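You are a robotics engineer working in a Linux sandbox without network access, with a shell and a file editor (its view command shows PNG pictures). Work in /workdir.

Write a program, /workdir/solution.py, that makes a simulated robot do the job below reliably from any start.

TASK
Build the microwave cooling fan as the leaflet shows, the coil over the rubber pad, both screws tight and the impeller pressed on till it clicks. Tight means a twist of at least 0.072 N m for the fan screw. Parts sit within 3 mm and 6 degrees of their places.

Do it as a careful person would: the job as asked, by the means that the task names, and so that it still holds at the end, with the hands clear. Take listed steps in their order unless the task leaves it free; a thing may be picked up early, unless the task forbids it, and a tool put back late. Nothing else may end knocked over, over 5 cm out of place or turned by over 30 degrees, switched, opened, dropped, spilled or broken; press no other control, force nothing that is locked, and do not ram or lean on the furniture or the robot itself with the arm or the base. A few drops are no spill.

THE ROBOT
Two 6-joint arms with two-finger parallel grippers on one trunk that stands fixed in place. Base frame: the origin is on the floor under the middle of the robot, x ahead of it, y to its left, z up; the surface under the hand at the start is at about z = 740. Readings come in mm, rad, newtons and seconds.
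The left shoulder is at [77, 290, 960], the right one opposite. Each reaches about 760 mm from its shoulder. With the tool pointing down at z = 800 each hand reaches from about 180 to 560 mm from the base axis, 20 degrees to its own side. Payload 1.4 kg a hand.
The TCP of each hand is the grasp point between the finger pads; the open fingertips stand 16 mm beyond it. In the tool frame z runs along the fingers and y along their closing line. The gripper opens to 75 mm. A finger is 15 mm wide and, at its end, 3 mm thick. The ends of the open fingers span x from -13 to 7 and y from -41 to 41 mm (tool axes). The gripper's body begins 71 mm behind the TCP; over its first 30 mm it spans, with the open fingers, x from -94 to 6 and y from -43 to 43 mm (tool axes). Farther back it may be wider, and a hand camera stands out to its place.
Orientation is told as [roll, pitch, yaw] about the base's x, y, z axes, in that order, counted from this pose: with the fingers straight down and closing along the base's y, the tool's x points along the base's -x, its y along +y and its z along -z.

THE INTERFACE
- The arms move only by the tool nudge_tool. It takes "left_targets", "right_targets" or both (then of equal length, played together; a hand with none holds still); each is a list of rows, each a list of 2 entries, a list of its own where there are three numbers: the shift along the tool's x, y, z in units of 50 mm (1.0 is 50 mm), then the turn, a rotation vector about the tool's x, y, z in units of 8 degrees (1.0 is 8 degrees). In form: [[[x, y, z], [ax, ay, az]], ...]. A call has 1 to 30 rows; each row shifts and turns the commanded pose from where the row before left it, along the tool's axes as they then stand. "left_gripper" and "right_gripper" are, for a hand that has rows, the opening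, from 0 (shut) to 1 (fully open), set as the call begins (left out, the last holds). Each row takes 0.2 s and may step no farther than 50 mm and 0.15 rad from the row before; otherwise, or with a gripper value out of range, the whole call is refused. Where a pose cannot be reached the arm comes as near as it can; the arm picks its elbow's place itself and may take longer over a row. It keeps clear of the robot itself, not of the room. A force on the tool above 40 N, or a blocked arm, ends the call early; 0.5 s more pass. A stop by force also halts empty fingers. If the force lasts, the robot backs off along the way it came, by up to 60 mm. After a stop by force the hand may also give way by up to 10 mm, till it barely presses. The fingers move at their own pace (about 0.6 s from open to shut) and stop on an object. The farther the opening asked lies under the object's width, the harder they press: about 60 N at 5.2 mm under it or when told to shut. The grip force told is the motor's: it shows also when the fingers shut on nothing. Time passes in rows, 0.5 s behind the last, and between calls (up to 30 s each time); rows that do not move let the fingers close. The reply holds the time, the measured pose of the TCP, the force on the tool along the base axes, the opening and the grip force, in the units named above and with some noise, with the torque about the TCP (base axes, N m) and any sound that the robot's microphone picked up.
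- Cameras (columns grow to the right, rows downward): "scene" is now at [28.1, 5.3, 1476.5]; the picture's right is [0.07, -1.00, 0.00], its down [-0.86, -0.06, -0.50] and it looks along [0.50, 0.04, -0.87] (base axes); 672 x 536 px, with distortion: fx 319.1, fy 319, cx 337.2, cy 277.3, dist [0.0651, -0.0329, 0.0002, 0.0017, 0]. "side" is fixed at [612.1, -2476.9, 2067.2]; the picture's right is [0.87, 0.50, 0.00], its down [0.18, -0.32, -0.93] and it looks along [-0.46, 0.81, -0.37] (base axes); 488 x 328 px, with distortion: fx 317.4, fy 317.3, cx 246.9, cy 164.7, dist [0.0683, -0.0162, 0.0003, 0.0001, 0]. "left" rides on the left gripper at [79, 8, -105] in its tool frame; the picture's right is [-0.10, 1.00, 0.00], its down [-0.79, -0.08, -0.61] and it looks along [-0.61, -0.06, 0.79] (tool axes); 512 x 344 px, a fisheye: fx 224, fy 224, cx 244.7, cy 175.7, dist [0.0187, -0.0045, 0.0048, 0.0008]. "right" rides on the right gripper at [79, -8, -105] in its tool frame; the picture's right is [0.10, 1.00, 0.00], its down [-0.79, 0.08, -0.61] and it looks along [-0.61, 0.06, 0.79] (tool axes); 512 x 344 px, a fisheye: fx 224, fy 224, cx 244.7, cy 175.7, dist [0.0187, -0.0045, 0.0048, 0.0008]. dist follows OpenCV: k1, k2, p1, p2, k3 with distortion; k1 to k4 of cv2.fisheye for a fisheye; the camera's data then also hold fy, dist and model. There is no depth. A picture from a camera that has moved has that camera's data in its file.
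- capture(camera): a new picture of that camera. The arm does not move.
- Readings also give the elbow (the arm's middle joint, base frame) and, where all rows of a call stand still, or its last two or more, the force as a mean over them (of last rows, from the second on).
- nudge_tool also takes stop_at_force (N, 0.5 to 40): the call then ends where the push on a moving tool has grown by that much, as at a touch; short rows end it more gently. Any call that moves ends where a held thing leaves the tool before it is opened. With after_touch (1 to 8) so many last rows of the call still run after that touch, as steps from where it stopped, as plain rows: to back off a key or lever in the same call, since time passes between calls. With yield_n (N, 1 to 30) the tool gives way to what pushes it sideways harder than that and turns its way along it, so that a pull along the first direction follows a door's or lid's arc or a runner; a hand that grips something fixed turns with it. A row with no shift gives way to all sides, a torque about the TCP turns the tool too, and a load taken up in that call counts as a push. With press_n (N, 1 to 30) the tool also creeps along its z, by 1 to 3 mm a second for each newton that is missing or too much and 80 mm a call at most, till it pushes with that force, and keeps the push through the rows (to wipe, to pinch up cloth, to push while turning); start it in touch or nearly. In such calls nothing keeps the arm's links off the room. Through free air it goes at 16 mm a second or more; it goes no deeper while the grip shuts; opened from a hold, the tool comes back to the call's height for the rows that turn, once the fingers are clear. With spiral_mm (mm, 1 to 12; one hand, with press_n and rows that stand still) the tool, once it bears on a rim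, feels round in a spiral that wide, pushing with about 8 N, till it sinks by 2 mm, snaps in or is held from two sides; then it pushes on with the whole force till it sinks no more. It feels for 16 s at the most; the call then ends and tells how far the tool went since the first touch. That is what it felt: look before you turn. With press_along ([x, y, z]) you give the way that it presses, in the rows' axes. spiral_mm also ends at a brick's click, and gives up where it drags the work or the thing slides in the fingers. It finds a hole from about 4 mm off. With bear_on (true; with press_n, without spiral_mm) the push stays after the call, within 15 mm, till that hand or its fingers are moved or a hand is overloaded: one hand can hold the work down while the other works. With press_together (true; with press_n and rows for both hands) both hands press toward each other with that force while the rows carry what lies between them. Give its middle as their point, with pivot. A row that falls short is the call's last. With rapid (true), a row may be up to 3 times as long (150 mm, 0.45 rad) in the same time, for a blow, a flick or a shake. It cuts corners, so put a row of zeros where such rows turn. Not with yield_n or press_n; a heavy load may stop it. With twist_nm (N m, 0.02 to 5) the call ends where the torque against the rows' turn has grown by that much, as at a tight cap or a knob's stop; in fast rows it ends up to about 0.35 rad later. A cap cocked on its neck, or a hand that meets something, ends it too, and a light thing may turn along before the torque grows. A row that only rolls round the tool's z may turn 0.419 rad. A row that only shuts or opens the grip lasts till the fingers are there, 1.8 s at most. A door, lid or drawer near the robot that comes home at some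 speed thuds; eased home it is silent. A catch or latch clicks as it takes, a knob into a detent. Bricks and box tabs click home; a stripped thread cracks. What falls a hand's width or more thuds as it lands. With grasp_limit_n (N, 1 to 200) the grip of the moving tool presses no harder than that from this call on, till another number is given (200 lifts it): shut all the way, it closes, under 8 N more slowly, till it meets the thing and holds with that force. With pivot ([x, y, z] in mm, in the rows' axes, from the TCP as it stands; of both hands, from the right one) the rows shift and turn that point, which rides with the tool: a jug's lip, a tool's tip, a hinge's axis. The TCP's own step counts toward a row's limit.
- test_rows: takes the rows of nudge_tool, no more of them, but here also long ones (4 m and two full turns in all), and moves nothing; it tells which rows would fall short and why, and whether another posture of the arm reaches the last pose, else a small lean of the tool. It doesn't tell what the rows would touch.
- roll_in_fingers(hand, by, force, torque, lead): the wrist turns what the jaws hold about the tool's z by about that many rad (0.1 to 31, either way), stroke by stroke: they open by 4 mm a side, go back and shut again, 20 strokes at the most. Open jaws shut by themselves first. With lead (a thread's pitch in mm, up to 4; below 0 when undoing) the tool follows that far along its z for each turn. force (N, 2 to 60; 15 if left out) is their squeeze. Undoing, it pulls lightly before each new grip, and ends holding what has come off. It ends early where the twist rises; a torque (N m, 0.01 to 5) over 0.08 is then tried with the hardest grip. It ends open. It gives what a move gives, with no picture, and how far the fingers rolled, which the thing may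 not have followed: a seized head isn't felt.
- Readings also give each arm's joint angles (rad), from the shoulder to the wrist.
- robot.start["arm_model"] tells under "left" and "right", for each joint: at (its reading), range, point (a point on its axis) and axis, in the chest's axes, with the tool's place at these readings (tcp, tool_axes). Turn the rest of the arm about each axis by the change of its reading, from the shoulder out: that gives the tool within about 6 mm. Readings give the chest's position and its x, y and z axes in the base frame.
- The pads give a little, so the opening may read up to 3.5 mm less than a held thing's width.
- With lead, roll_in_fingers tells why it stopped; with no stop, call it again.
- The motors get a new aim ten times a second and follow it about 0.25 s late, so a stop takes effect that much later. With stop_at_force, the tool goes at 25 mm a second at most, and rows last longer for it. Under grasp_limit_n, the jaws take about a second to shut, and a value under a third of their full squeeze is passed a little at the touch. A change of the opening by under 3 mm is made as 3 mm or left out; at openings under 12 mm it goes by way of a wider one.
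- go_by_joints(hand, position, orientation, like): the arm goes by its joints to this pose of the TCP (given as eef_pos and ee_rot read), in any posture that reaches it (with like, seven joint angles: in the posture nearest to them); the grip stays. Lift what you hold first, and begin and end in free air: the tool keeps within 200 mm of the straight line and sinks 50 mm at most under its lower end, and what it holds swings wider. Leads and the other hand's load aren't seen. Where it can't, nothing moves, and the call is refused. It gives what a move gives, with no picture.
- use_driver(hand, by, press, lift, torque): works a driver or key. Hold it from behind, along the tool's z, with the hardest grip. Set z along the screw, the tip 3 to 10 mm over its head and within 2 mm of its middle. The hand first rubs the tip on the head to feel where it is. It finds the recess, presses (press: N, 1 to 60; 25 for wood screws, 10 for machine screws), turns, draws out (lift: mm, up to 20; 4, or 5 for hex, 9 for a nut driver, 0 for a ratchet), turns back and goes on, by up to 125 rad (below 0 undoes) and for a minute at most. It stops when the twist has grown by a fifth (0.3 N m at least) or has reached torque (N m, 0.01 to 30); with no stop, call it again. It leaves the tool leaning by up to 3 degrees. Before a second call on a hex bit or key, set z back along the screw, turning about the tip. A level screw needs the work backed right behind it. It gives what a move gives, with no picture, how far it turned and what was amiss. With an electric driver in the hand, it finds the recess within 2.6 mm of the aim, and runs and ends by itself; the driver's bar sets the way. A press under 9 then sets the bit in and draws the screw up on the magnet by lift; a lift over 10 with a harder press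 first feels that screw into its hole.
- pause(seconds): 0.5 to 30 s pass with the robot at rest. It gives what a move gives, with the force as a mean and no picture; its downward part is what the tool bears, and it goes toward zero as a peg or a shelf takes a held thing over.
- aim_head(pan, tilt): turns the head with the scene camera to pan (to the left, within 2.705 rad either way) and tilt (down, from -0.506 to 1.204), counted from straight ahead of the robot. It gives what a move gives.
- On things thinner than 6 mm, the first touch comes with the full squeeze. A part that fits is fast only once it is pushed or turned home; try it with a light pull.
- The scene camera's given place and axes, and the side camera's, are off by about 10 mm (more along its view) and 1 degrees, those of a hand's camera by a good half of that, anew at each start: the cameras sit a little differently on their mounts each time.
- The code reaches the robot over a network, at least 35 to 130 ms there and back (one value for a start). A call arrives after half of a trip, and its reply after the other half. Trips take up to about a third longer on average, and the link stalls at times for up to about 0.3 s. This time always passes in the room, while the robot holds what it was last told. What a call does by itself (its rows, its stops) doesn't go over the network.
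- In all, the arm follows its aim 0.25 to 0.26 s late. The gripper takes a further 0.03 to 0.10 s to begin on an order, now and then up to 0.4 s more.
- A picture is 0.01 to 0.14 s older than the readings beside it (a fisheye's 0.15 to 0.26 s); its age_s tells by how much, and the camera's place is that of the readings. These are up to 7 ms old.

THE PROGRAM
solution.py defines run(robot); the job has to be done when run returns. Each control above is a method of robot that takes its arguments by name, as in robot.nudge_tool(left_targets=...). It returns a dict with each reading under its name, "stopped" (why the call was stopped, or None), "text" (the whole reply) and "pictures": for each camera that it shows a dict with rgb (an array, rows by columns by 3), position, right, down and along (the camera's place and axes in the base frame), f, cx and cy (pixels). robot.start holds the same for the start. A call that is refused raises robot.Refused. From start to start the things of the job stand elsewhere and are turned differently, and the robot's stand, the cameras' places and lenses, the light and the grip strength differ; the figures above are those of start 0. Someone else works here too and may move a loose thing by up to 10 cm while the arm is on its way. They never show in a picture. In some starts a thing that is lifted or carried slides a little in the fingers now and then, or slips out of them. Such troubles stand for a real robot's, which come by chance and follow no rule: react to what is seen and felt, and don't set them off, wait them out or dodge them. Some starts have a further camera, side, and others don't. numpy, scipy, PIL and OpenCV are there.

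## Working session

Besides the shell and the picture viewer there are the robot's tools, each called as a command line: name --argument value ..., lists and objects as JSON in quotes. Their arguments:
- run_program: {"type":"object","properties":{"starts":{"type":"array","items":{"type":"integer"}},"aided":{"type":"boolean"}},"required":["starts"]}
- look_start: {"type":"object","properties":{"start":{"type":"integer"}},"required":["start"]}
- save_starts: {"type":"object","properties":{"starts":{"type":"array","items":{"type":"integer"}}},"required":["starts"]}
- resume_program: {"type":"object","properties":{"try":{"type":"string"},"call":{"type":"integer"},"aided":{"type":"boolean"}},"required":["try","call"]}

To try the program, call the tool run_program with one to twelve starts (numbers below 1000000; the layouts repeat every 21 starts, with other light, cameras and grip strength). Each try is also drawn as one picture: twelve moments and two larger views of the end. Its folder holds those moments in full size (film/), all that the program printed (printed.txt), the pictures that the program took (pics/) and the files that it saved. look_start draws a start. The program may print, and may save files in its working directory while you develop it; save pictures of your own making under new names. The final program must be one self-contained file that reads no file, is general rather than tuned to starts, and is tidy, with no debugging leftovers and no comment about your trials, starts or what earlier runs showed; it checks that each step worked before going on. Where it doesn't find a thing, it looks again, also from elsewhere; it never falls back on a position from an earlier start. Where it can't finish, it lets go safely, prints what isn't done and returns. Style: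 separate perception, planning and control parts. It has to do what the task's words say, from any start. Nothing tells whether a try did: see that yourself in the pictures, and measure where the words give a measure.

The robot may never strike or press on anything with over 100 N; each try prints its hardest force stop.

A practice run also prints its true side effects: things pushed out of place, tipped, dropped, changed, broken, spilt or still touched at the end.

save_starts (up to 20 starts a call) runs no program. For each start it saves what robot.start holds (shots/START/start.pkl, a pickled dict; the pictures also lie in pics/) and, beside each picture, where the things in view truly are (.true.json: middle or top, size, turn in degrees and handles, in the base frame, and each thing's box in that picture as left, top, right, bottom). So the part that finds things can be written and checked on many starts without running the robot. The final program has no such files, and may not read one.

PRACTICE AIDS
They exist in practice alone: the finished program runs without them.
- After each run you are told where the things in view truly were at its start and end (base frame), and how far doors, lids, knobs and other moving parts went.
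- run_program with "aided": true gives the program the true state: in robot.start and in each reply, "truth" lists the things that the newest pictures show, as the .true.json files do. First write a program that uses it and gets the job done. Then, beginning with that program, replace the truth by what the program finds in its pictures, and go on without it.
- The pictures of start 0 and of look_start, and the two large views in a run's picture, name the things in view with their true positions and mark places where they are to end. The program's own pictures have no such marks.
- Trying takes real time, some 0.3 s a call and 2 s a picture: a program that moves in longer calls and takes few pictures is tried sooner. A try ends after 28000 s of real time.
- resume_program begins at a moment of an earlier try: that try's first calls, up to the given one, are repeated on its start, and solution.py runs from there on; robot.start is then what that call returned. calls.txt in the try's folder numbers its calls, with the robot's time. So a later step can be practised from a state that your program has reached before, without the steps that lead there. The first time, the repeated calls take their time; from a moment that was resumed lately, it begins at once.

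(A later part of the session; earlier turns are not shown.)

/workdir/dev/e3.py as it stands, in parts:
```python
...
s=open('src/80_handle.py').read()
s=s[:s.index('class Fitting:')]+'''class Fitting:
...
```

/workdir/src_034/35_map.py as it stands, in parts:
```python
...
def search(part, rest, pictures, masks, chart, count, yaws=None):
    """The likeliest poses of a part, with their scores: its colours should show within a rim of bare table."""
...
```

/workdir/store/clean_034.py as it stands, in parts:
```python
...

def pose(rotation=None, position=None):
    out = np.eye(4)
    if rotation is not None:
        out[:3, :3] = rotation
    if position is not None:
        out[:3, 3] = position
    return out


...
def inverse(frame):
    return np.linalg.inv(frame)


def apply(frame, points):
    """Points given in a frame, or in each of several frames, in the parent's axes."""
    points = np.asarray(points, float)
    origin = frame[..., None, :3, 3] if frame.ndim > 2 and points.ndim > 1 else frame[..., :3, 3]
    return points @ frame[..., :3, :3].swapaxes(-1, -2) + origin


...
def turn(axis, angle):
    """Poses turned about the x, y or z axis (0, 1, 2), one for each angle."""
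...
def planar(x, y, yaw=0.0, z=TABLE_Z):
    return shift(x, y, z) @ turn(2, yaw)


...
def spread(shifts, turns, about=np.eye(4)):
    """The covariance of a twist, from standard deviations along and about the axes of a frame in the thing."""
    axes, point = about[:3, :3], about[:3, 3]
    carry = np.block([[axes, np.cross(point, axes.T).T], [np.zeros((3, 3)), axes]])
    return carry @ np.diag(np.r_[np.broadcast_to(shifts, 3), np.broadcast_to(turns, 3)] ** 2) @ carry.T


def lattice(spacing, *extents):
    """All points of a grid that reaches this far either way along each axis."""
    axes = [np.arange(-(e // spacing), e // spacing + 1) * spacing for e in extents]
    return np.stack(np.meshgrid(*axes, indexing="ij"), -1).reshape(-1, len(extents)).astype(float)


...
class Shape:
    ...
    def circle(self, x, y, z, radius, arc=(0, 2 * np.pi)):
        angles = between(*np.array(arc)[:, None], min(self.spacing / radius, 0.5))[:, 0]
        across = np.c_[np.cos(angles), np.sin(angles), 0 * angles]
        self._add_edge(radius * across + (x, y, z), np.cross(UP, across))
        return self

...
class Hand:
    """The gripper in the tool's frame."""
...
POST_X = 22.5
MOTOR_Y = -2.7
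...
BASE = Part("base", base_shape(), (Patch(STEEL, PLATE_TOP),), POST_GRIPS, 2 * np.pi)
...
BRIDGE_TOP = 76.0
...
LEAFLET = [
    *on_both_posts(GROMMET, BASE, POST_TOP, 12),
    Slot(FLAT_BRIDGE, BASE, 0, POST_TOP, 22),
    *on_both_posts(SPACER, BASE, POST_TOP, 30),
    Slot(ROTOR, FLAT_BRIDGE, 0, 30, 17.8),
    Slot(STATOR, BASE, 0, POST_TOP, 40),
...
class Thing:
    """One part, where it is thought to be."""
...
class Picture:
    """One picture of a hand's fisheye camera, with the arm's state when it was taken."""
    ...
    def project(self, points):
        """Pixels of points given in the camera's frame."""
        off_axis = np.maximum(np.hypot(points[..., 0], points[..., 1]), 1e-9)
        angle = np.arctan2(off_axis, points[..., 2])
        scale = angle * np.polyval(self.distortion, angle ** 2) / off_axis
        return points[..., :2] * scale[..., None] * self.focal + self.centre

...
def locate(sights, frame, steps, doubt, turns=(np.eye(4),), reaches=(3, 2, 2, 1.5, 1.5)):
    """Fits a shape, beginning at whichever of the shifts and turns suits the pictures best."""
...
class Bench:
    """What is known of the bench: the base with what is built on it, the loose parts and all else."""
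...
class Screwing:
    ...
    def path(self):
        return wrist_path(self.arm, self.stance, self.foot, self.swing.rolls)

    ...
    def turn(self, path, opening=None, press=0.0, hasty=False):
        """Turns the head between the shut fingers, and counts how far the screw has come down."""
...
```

View /workdir/v/a.png

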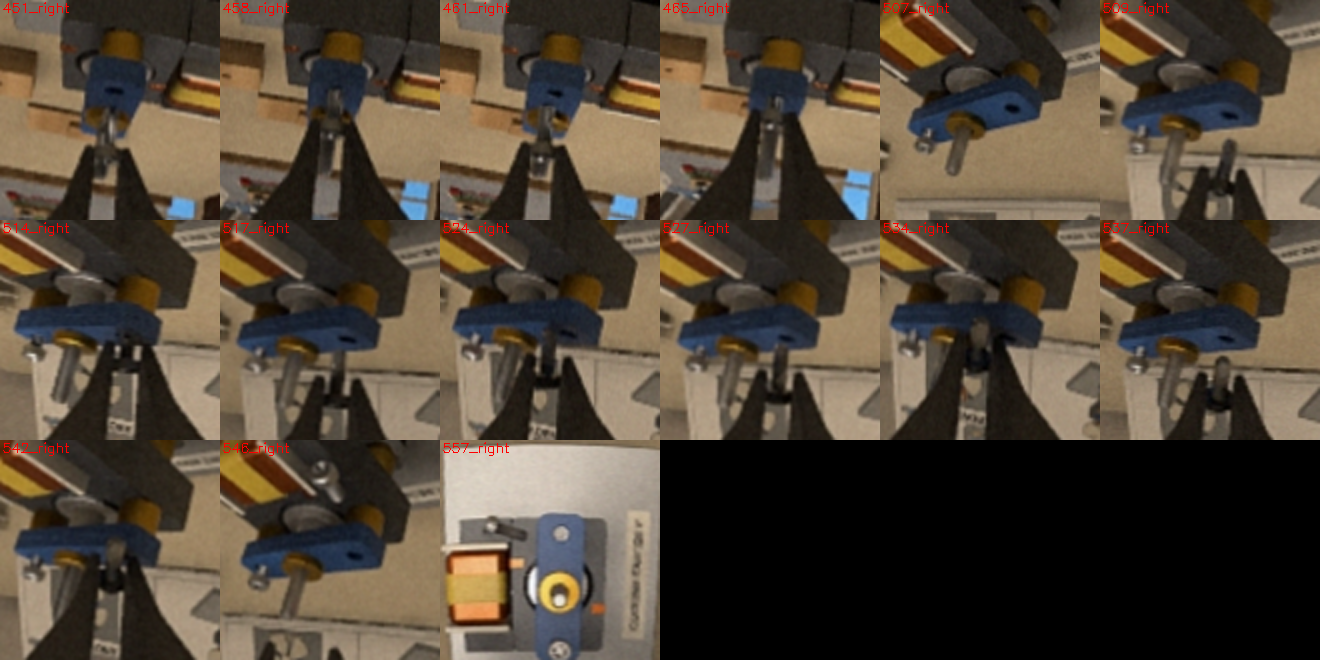

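```bash
cd /workdir; sed -n '/^class Picture/,/def project/p' src/30_picture.py; sed -n '/^def fit_pose/,/^def gleam/p' src/30_picture.py | head -90; grep -h -E "\] base q" runs/031_*/say.txt runs/029_*/say.txt | python -c "
import sys,re,numpy as np
R=[]
for l in sys.stdin:
    m=re.search(r'q([-\d.]+) n(\d+) d \[(.*?)\] \[(.*?)\]',l); R.append([float(m[1]),int(m[2]),*map(float,m[3].split())])
R=np.array(R); print(len(R)); 
for lo,hi in ((0,45),(45,70),(70,110),(110,170),(170,999)):
    S=R[(R[:,1]>=lo)&(R[:,1]<hi)]
    if len(S): print(lo,hi,len(S),'q',np.percentile(S[:,0],[0,5,50]).round(2),'d',np.percentile(np.hypot(S[:,2],S[:,3]),[50,90,99,100]).round(1))
"; python - <<'E'
import cv2,numpy as np
ims=[cv2.imread(f'/workdir/runs/034_start385/pics/{n}_right.png') for n in (507,509,514,517)]
cv2.imwrite('/workdir/v/b.png',np.vstack([np.hstack(ims[:2]),np.hstack(ims[2:])]))
E
```

```text
class Picture:
    """One picture of a hand's fisheye camera, with the arm's state when it was taken."""

    RIM = 246
    BORDER = 3
    TONE_STEPS = (0.02, 0.005, 0.005)

    def __init__(self, data, arm):
        self.arm, self.joints, self.opening = arm, arm.joints, arm.opening
        self._values = self._tool = None
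        self.rgb = data["rgb"]
        self.size = np.array(self.rgb.shape[1::-1])
        self.focal = np.array([data["f"], data["fy"]])
        self.centre = np.array([data["cx"], data["cy"]])
        self.distortion = np.r_[np.asarray(data["dist"])[::-1], 1.0]

    @property
    def tool(self):
        if self._values is not self.arm.calibration.values:
            self._values, self._tool = self.arm.calibration.values, self.arm.calibration.tool(self.joints)
        return self._tool

    @property
    def camera(self):
        return self.tool @ self.arm.calibration.mount

    @property
    @lru_cache(maxsize=10)
    def smooth(self):
        return cv2.GaussianBlur(self.rgb.astype(np.float32), (0, 0), 0.6)

    @property
    def coarse_rays(self):
        """The pixels of every fourth row and column, and their rays."""
        pixels = np.stack(np.meshgrid(*(np.arange(1.5, n, 4) for n in self.size)), -1)
        return pixels, self.rays(pixels)

    @cached_property
    def clear(self):
        """1 for the pixels that look past the hand, else 0."""
        (pixels, rays), mount = self.coarse_rays, self.arm.calibration.mount
        hidden = Hand.shape(round(self.opening)).hides(mount[:3, 3], apply(mount, 200 * rays.reshape(-1, 3)), 1.5)
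        clear = self.inside(pixels) & ~hidden.reshape(pixels.shape[:2])
        return cv2.resize(clear.astype(np.uint8), self.size, interpolation=cv2.INTER_NEAREST)

    @property
    def logarithms(self):
        """The logarithms of each pixel's brightness, red to green and blue to green."""
        return np.log(self.smooth + 6) @ np.float32([[1 / 3, 1, 0], [1 / 3, -1, -1], [1 / 3, 0, 1]])

    @property
    def on_bench(self):
        """Which of the coarse pixels look at the table's plane within the arms' reach."""
        camera = self.camera
        ways = self.coarse_rays[1] @ camera[:3, :3].T
        spots = camera[:3, 3] + ways * (TABLE_Z - camera[2, 3]) / np.minimum(ways[..., 2:], -1e-3)
        return (np.abs(spots[..., :2] - (480, 0)) < (260, 450)).all(-1) & (self.clear[2::4, 2::4] > 0)

    @cached_property
    def tones(self):
        """Brightness, redness and blueness against the bare table nearby, as three planes of bytes."""
        logarithms, on_bench, tint = self.logarithms, self.on_bench, self.arm.calibration.table_tint
        coarse = logarithms[2::4, 2::4]
        for _ in range(3):
            bare = (on_bench * np.exp(-(norm(coarse[..., 1:] - tint) / 0.035) ** 4)).astype(np.float32) + 1e-6
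            tint = ((coarse[..., 1:] * bare[..., None]).sum((0, 1)) + 200 * tint) / (bare.sum() + 200)
        light = cv2.GaussianBlur(bare * coarse[..., 0], (0, 0), 5) + 0.01 * np.average(coarse[..., 0], weights=bare)
        light = cv2.resize(light / (cv2.GaussianBlur(bare, (0, 0), 5) + 0.01), self.size)
        return [np.clip(128.5 + (logarithms[..., channel] - table) / step, 0, 255).astype(np.uint8)
                for channel, (table, step) in enumerate(zip((light, *tint), self.TONE_STEPS))]

    def share(self, colour):
        """How well each pixel has this colour, from 0 to 255."""
        shares = []
        for plane, (low, high), step in zip(self.tones, astuple(colour), self.TONE_STEPS):
            levels = np.arange(256) - 128
            table = np.clip(np.minimum(levels - low / step, high / step - levels) / 10 + 0.5, 0, 1)
            shares.append(cv2.LUT(plane, (255 * table).astype(np.uint8)))
        return np.minimum.reduce(shares)

    @lru_cache(maxsize=6)
    def paleness(self, close):
        """From -1 for the tint of the table round about to 1 for that of steel. From close by, dim steel counts too."""
        tint = np.clip(self.tones[2] - self.tones[1].astype(np.float32) + 128, 0, 255)
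        tint -= np.clip(cv2.medianBlur(tint.astype(np.uint8), 41), 110, 146)
        level = np.clip(0.4 * cv2.dilate(cv2.blur(tint, (2, 2)) * self.clear, np.ones((25, 25))), 12 if close else 20, 20)
        return np.clip((tint - level) / (0.8 * level), -1, 1) * self.clear

    def beside(self, things):
        """1 for the pixels that show neither the hand nor these things, else 0."""
        mask, back = self.clear.copy(), inverse(self.camera)
        for thing in things:
            for corners in thing.part.shape.hulls:
                points = apply(back @ thing.frame, corners)
                if points[:, 2].min() > 0:
                    outline = cv2.convexHull(np.rint(self.project(points)).astype(np.int32))
                    cv2.polylines(cv2.fillConvexPoly(mask, outline, 0), [outline], True, 0, 3)
        return mask

    @lru_cache(maxsize=6)
    def gradient(self, blur):
        soft = cv2.GaussianBlur(self.smooth, (0, 0), blur)
        return np.stack(np.gradient(soft, axis=(1, 0)), -1)

    def project(self, points):
def fit_pose(sights, frame, doubt, reaches=(4, 3, 2, 2, 1.5, 1.5), expected=None):
    """Moves a shape onto its edges. The doubt is the covariance of its twist away from the expected pose."""
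    expected = frame if expected is None else expected
    prior = np.linalg.inv(doubt)
    for reach in reaches:
        slopes, offsets, strength = map(np.concatenate, zip(*(s.linearised(frame, reach) for s in sights)))
        drift, step = to_twist(inverse(expected) @ frame), np.zeros(6)
        for tolerance in np.maximum(0.35, reach * np.array([0.5, 0.3, 0.22, 0.17])):
            weights = strength / (1 + ((offsets - slopes @ step) / tolerance) ** 2) ** 2 / (3 * tolerance ** 2)
            information = slopes.T @ (slopes * weights[:, None]) + prior
            step = np.linalg.solve(information, slopes.T @ (weights * offsets) - prior @ drift)
        frame = frame @ from_twist(step)
    agreement = strength * np.exp(-((offsets - slopes @ step) / 0.8) ** 2)
    return Fit(frame, np.linalg.inv(information), agreement.sum() / max(len(agreement), 8), len(agreement))


def scan(sight, frame, steps, blur=1.2):
    """How well the shape's edges lie on the picture's for each shift (in the camera's parent axes)."""
    points, _, normals = sight.edges(frame)
    if len(points) < 8:
        return np.zeros(len(steps))
    chosen = slice(None, None, 1 + len(points) // 160)
    back = inverse(sight.camera)
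    spots = apply(back @ frame, points[chosen]) + (steps @ back[:3, :3].T)[:, None]
    pixels = np.clip(np.rint(sight.picture.project(spots)).astype(int), 0, sight.picture.size - 1)
    across = np.einsum("spcd,pd->spc", sight.picture.gradient(blur)[pixels[..., 1], pixels[..., 0]], normals[chosen])
    contrast = norm(across) * blur
    return (contrast / (contrast + 6)).mean(1)


def locate(sights, frame, steps, doubt, turns=(np.eye(4),), reaches=(3, 2, 2, 1.5, 1.5)):
    """Fits a shape, beginning at whichever of the shifts and turns suits the pictures best."""
    starts = [frame @ turned for turned in turns]
    blur = 1.2 if len(steps) < 2 or norm(steps[1] - steps[0]) < 1.6 else 1.8
    scores = np.array([sum(scan(sight, start, steps, blur) for sight in sights) for start in starts])
    which, step = np.unravel_index(scores.argmax(), scores.shape)
    return fit_pose(sights, moved(starts[which], steps[step]), doubt, reaches)


def gleam(sight, frame, steps):
1638
0 45 2 q [0.73 0.73 0.77] d [1.6 1.7 1.7 1.7]
45 70 56 q [0.63 0.71 0.84] d [1.1 3.3 5.4 5.8]
70 110 252 q [0.57 0.69 0.8 ] d [1.  2.8 5.3 6.5]
110 170 643 q [0.52 0.65 0.77] d [ 0.9  2.4  5.9 10.2]
170 999 685 q [0.21 0.64 0.74] d [ 1.   2.7  6.1 20.4]
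```

View /workdir/v/b.png

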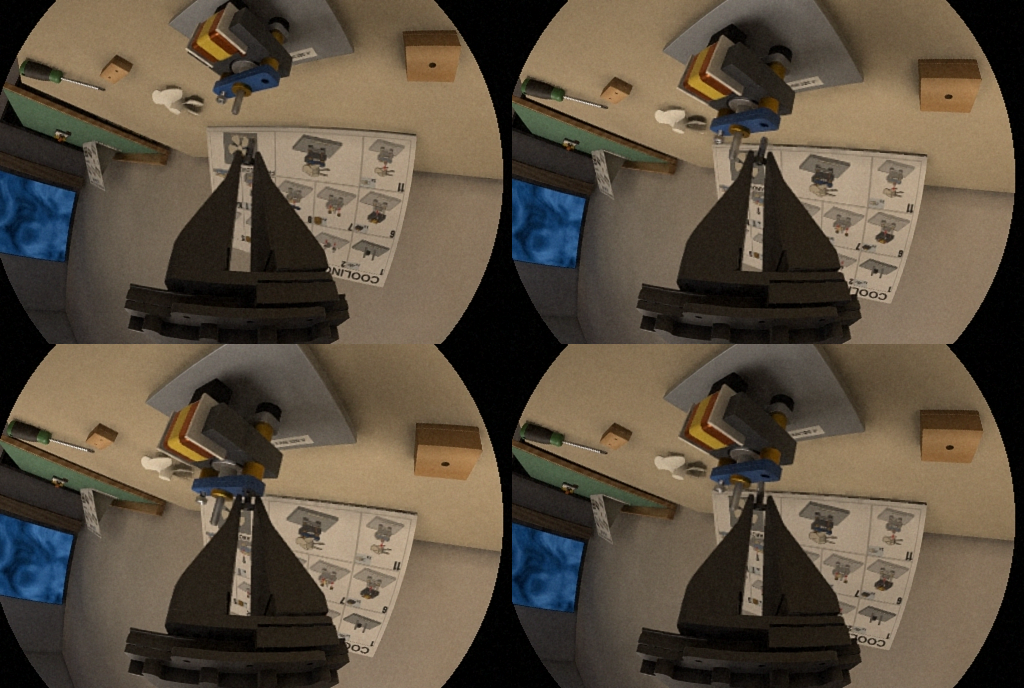

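```bash
cd /workdir; cat > dev/t33.py <<'E'
import json,types,glob,os
exec(open('/workdir/store/clean_034.py').read())
b=Bench(); b.base=Thing(BASE,planar(488,-106,np.radians(95)))
b.built={s:Thing(s.part,s.frame) for s in LEAFLET[:10]}
tiles=[]
for n in (507,509,514,517,524,527,534,537,542):
    f=f'/workdir/runs/034_start385/pics/{n}_right'; c=json.load(open(f+'.json')); im=cv2.imread(f+'.png'); c['rgb']=im[...,::-1].copy()
    cam=pose(Rotation.from_matrix(np.array([c['right'],c['down'],c['along']]).T).as_matrix(),c['position'])
    mount=pose(Rotation.from_matrix(np.array([[.1,1,0],[-.79,.08,-.61],[-.61,.06,.79]]).T).as_matrix(),(79,-8,-105))
    cal=types.SimpleNamespace(values=1,mount=mount,tool=lambda q,t=cam@inverse(mount):t)
    p=Picture(c,types.SimpleNamespace(joints=0,opening=7.5,calibration=cal))
    sight=b.sight(p,b.base)
    if n==507:
        fits=[locate([sight],b.base.frame,lattice(2,24,24,12),spread(8,0.06),turn(2,[-0.06,0,0.06]),(6,5,4,3,2,2,1.5,1.5))]
        last=fits[0].frame
    fit=locate([sight],last,lattice(1.5,6,6,0),spread(4,0.02),reaches=(5,4,3,2,2,1.5,1.5)); last=fit.frame; b.base.frame=last
    h=apply(fit.frame,(POST_X,MOTOR_Y,BRIDGE_TOP)); uv=p.project(apply(inverse(cam),h[None]))[0]
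    print(n,'q %.2f n %d'%(fit.quality,fit.count),h.round(1),uv.round(1),'pad in base',(apply(inverse(fit.frame)@p.tool,Hand.PAD)-(POST_X,MOTOR_Y,BRIDGE_TOP)).round(1))
    t=cv2.resize(im[115:185,210:280],None,fx=4,fy=4,interpolation=cv2.INTER_CUBIC); cv2.circle(t,tuple(((uv-(210,115)+.5)*4).astype(int)),3,(0,255,0),-1); cv2.putText(t,str(n),(2,14),0,.5,(0,0,255)); tiles.append(t)
pre=[f for f in sorted(glob.glob('/workdir/runs/034_start385/pics/*.png'),key=lambda f:int(os.path.basename(f).split('_')[0])) if 470<int(os.path.basename(f).split('_')[0])<507][-6:]
for f in pre:
    t=cv2.resize(cv2.imread(f)[115:185,210:280],None,fx=4,fy=4,interpolation=cv2.INTER_CUBIC); cv2.putText(t,os.path.basename(f),(2,14),0,.5,(0,0,255)); tiles.append(t)
tiles+=[tiles[0]*0]*(-len(tiles)%5)
cv2.imwrite('/workdir/v/a.png',np.vstack([np.hstack(tiles[i:i+5]) for i in range(0,len(tiles),5)]))
E
rm -f v/a.png; python dev/t33.py
```

```text
507 q 0.42 n 190 [480.1 -65.3 826.4] [263.9  86.8] pad in base [-5.7 -1.4 53.3]
509 q 0.72 n 106 [482.7 -66.  822.2] [254.4 129.6] pad in base [-3.6 -0.7 21.4]
514 q 0.74 n 114 [481.6 -67.4 819.6] [249.3 152.1] pad in base [-5.3 -3.9  5.3]
517 q 0.81 n 98 [483.3 -68.4 821.1] [254.8 134.5] pad in base [-3.   0.3 18.7]
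524 q 0.75 n 115 [481.6 -68.2 818.1] [259.3 142.7] pad in base [-8.6 -1.  12.7]
527 q 0.86 n 102 [483.  -69.  820.3] [252.7 136.5] pad in base [-1.7  0.1 17.3]
534 q 0.79 n 122 [481.4 -69.  818.2] [263.6 154.4] pad in base [-11.6   1.8   6.5]
537 q 0.86 n 102 [483.3 -69.1 820.4] [252.6 135.3] pad in base [-1.4  0.  18.1]
542 q 0.82 n 118 [481.7 -69.  818.8] [255.4 154.1] pad in base [-4.4  2.8  6.5]
```

View /workdir/v/a.png

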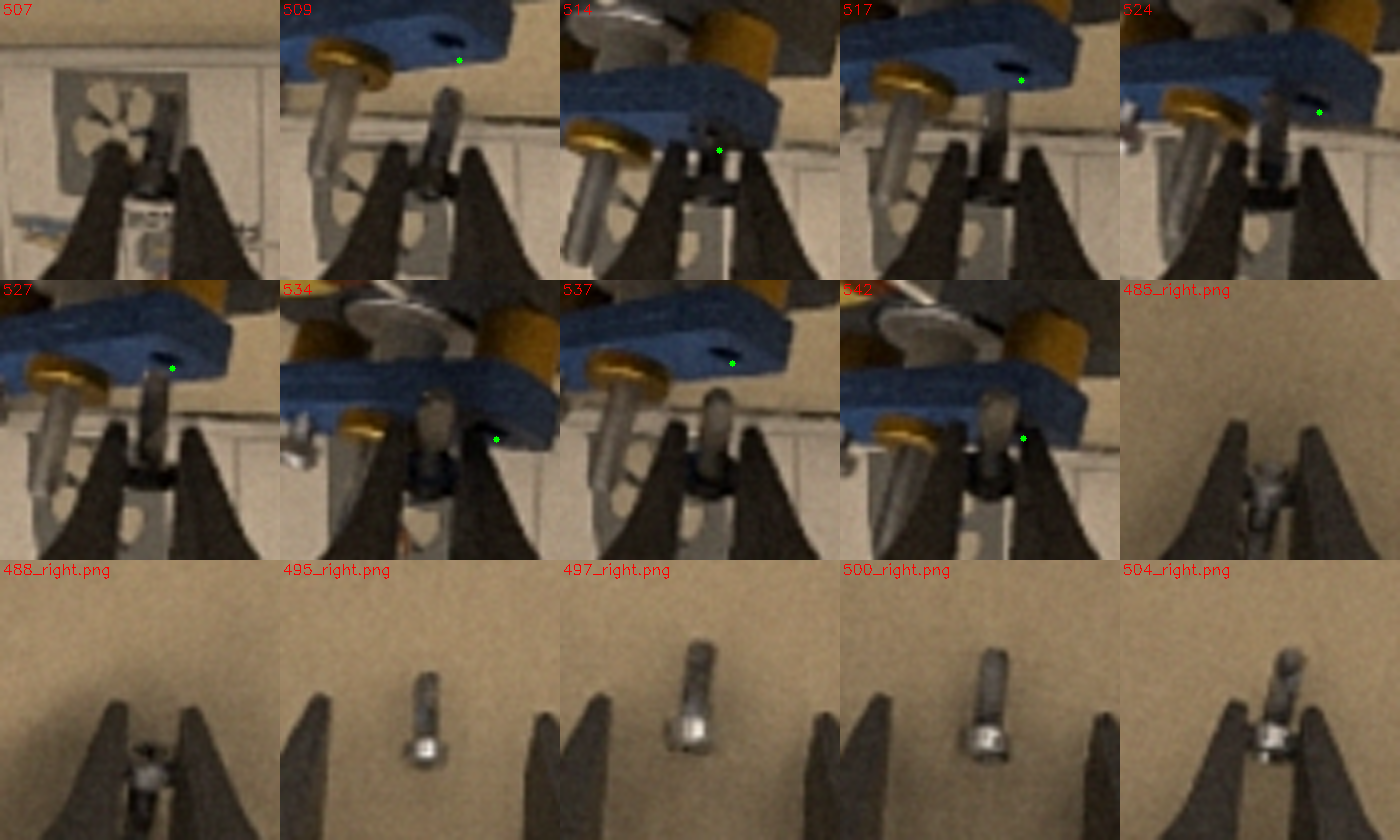

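```bash
cd /workdir; for r in 033_start383 033_start382 034_start387 031_start376 031_start358; do echo $r $(stat -c %y runs/$r/pics/000_left.png runs/$r/solution.py runs/$r/calls.txt runs/$r/printed.txt 2>/dev/null | cut -c12-19); done; ls -la --time-style=full-iso runs/031_*/printed.txt | cut -c40-52,68- | sort | paste -sd' '; cat > dev/n9.py <<'E'
import re,glob,collections
C=collections.Counter()
for f in sorted(glob.glob('runs/02[6-9]_*/say.txt')+glob.glob('runs/031_*/say.txt')):
    cur=None
    def close(res):
        global cur
        if cur: C[cur,res]+=1
        cur=None
    on=False
    for l in open(f):
        if 'PLAN' in l or 'SWING' in l: close('ok'); on='PLAN screw' in l
        elif on and 'trim miss' in l: pass
        elif on and 'dip depth' in l: cur=(cur or 0)+1
        elif 'TROUBLE' in l and on: close(l.split('TROUBLE')[1].strip()[:28]); on=False
    close('ok')
for k in sorted(C): print(k,C[k])
E
python dev/n9.py
```

```text
033_start383 00:00:00 05:39:48 00:00:00 07:03:11
033_start382 00:00:00 05:39:46 00:00:00 06:46:49
034_start387 00:00:00 07:09:54 00:00:00 08:25:23
031_start376 00:00:00 03:27:53 00:00:00 04:31:48
031_start358 00:00:00 03:29:08 00:00:00 04:32:57
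 03:55:51.330ns/031_start366/printed.txt  04:24:09.126ns/031_start374/printed.txt  04:29:03.603ns/031_start367/printed.txt  04:31:48.231ns/031_start376/printed.txt  04:32:57.387ns/031_start358/printed.txt  04:35:16.871ns/031_start370/printed.txt  04:36:17.711ns/031_start368/printed.txt  04:41:00.983ns/031_start372/printed.txt  04:41:33.779ns/031_start375/printed.txt  04:46:59.563ns/031_start360/printed.txt  04:47:22.839ns/031_start361/printed.txt  05:08:10.579ns/031_start364/printed.txt
(1, 'ok') 61
(1, 'the screw has passed beside ') 5
(2, 'ok') 13
(2, 'the screw has passed beside ') 1
(3, 'ok') 1
(3, 'the screw is not in its plac') 1
(4, 'ok') 5
(7, 'the screw does not go onto t') 3
```

```bash
cd /workdir; cmp solution.py runs/034_start401/solution.py && echo same as tested; grep -n -E "open\(|pickle|json|truth|#DBG|start ?[0-9]" solution.py; python -c "import solution; print(solution.run)"; python - <<'E'
import cv2,numpy as np
ims=[cv2.imread(f'/workdir/runs/034_start{n}/film.png')[600:] for n in (401,402,387)]
cv2.imwrite('/workdir/v/a.png',np.vstack(ims))
E
```

```text
same as tested
<function run at 0x7f77bfe1c2c0>
```

View /workdir/v/a.png

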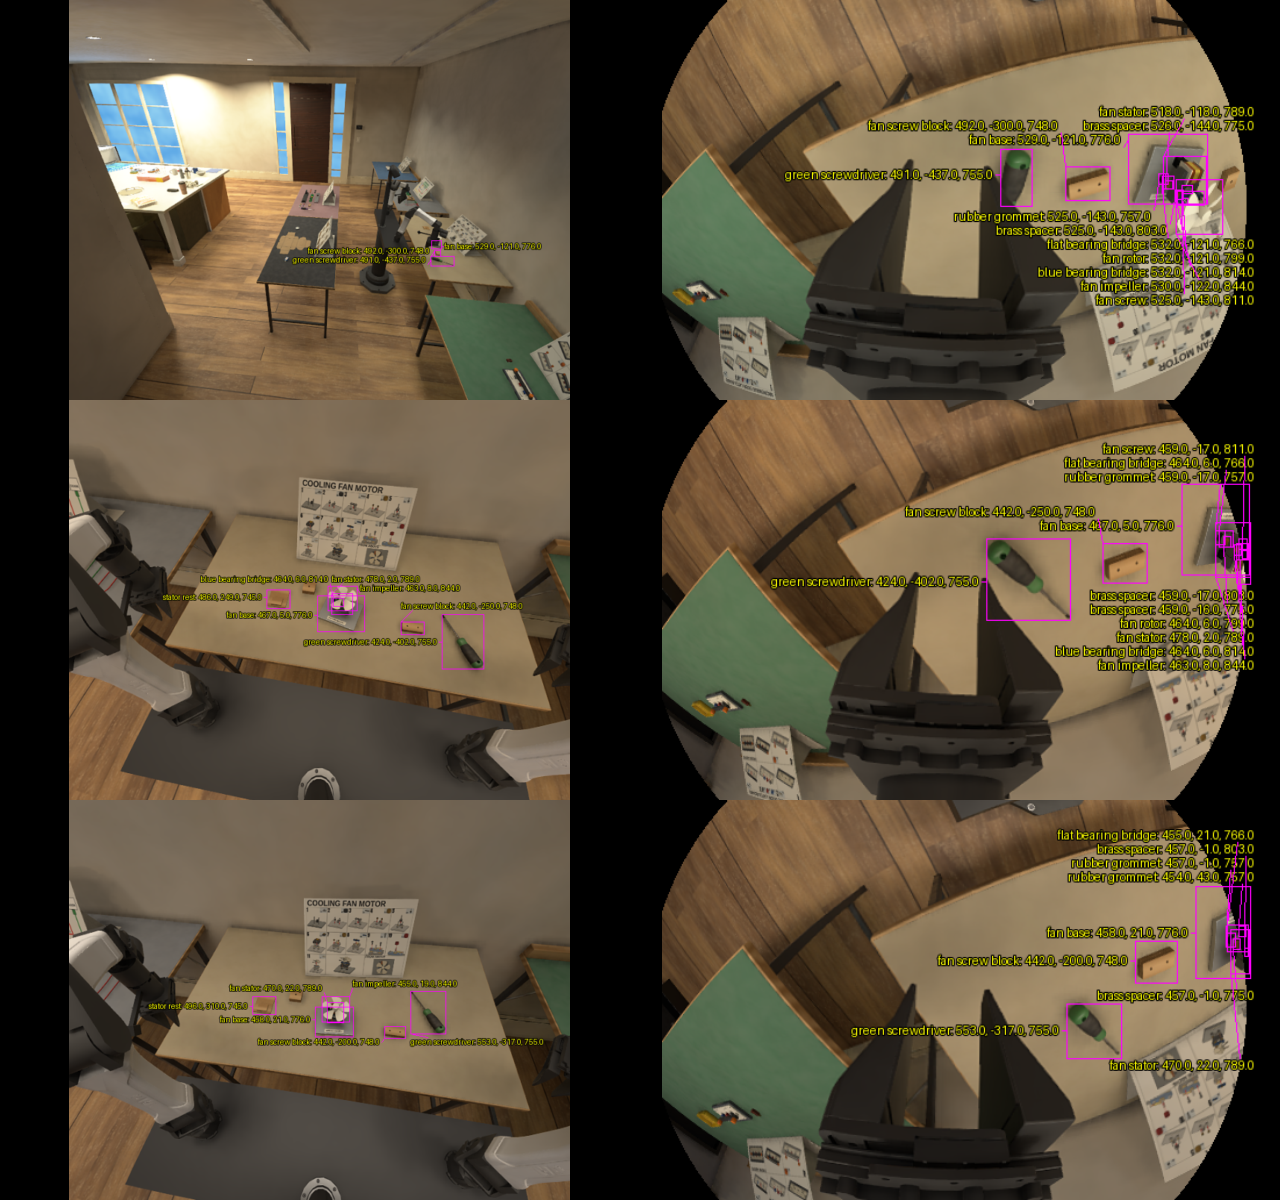

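```bash
cd /workdir && cmp solution.py store/clean_034.py && echo "identical to tested version" && python3 -c "import solution; print('imports, run defined:', callable(solution.run))" && wc -l solution.py && (grep -nE "open\(|pickle|imread|imwrite|np\.load|np\.save|truth" solution.py || echo "no file access or truth use")
```

```text
identical to tested version
imports, run defined: True
3143 solution.py
no file access or truth use
```

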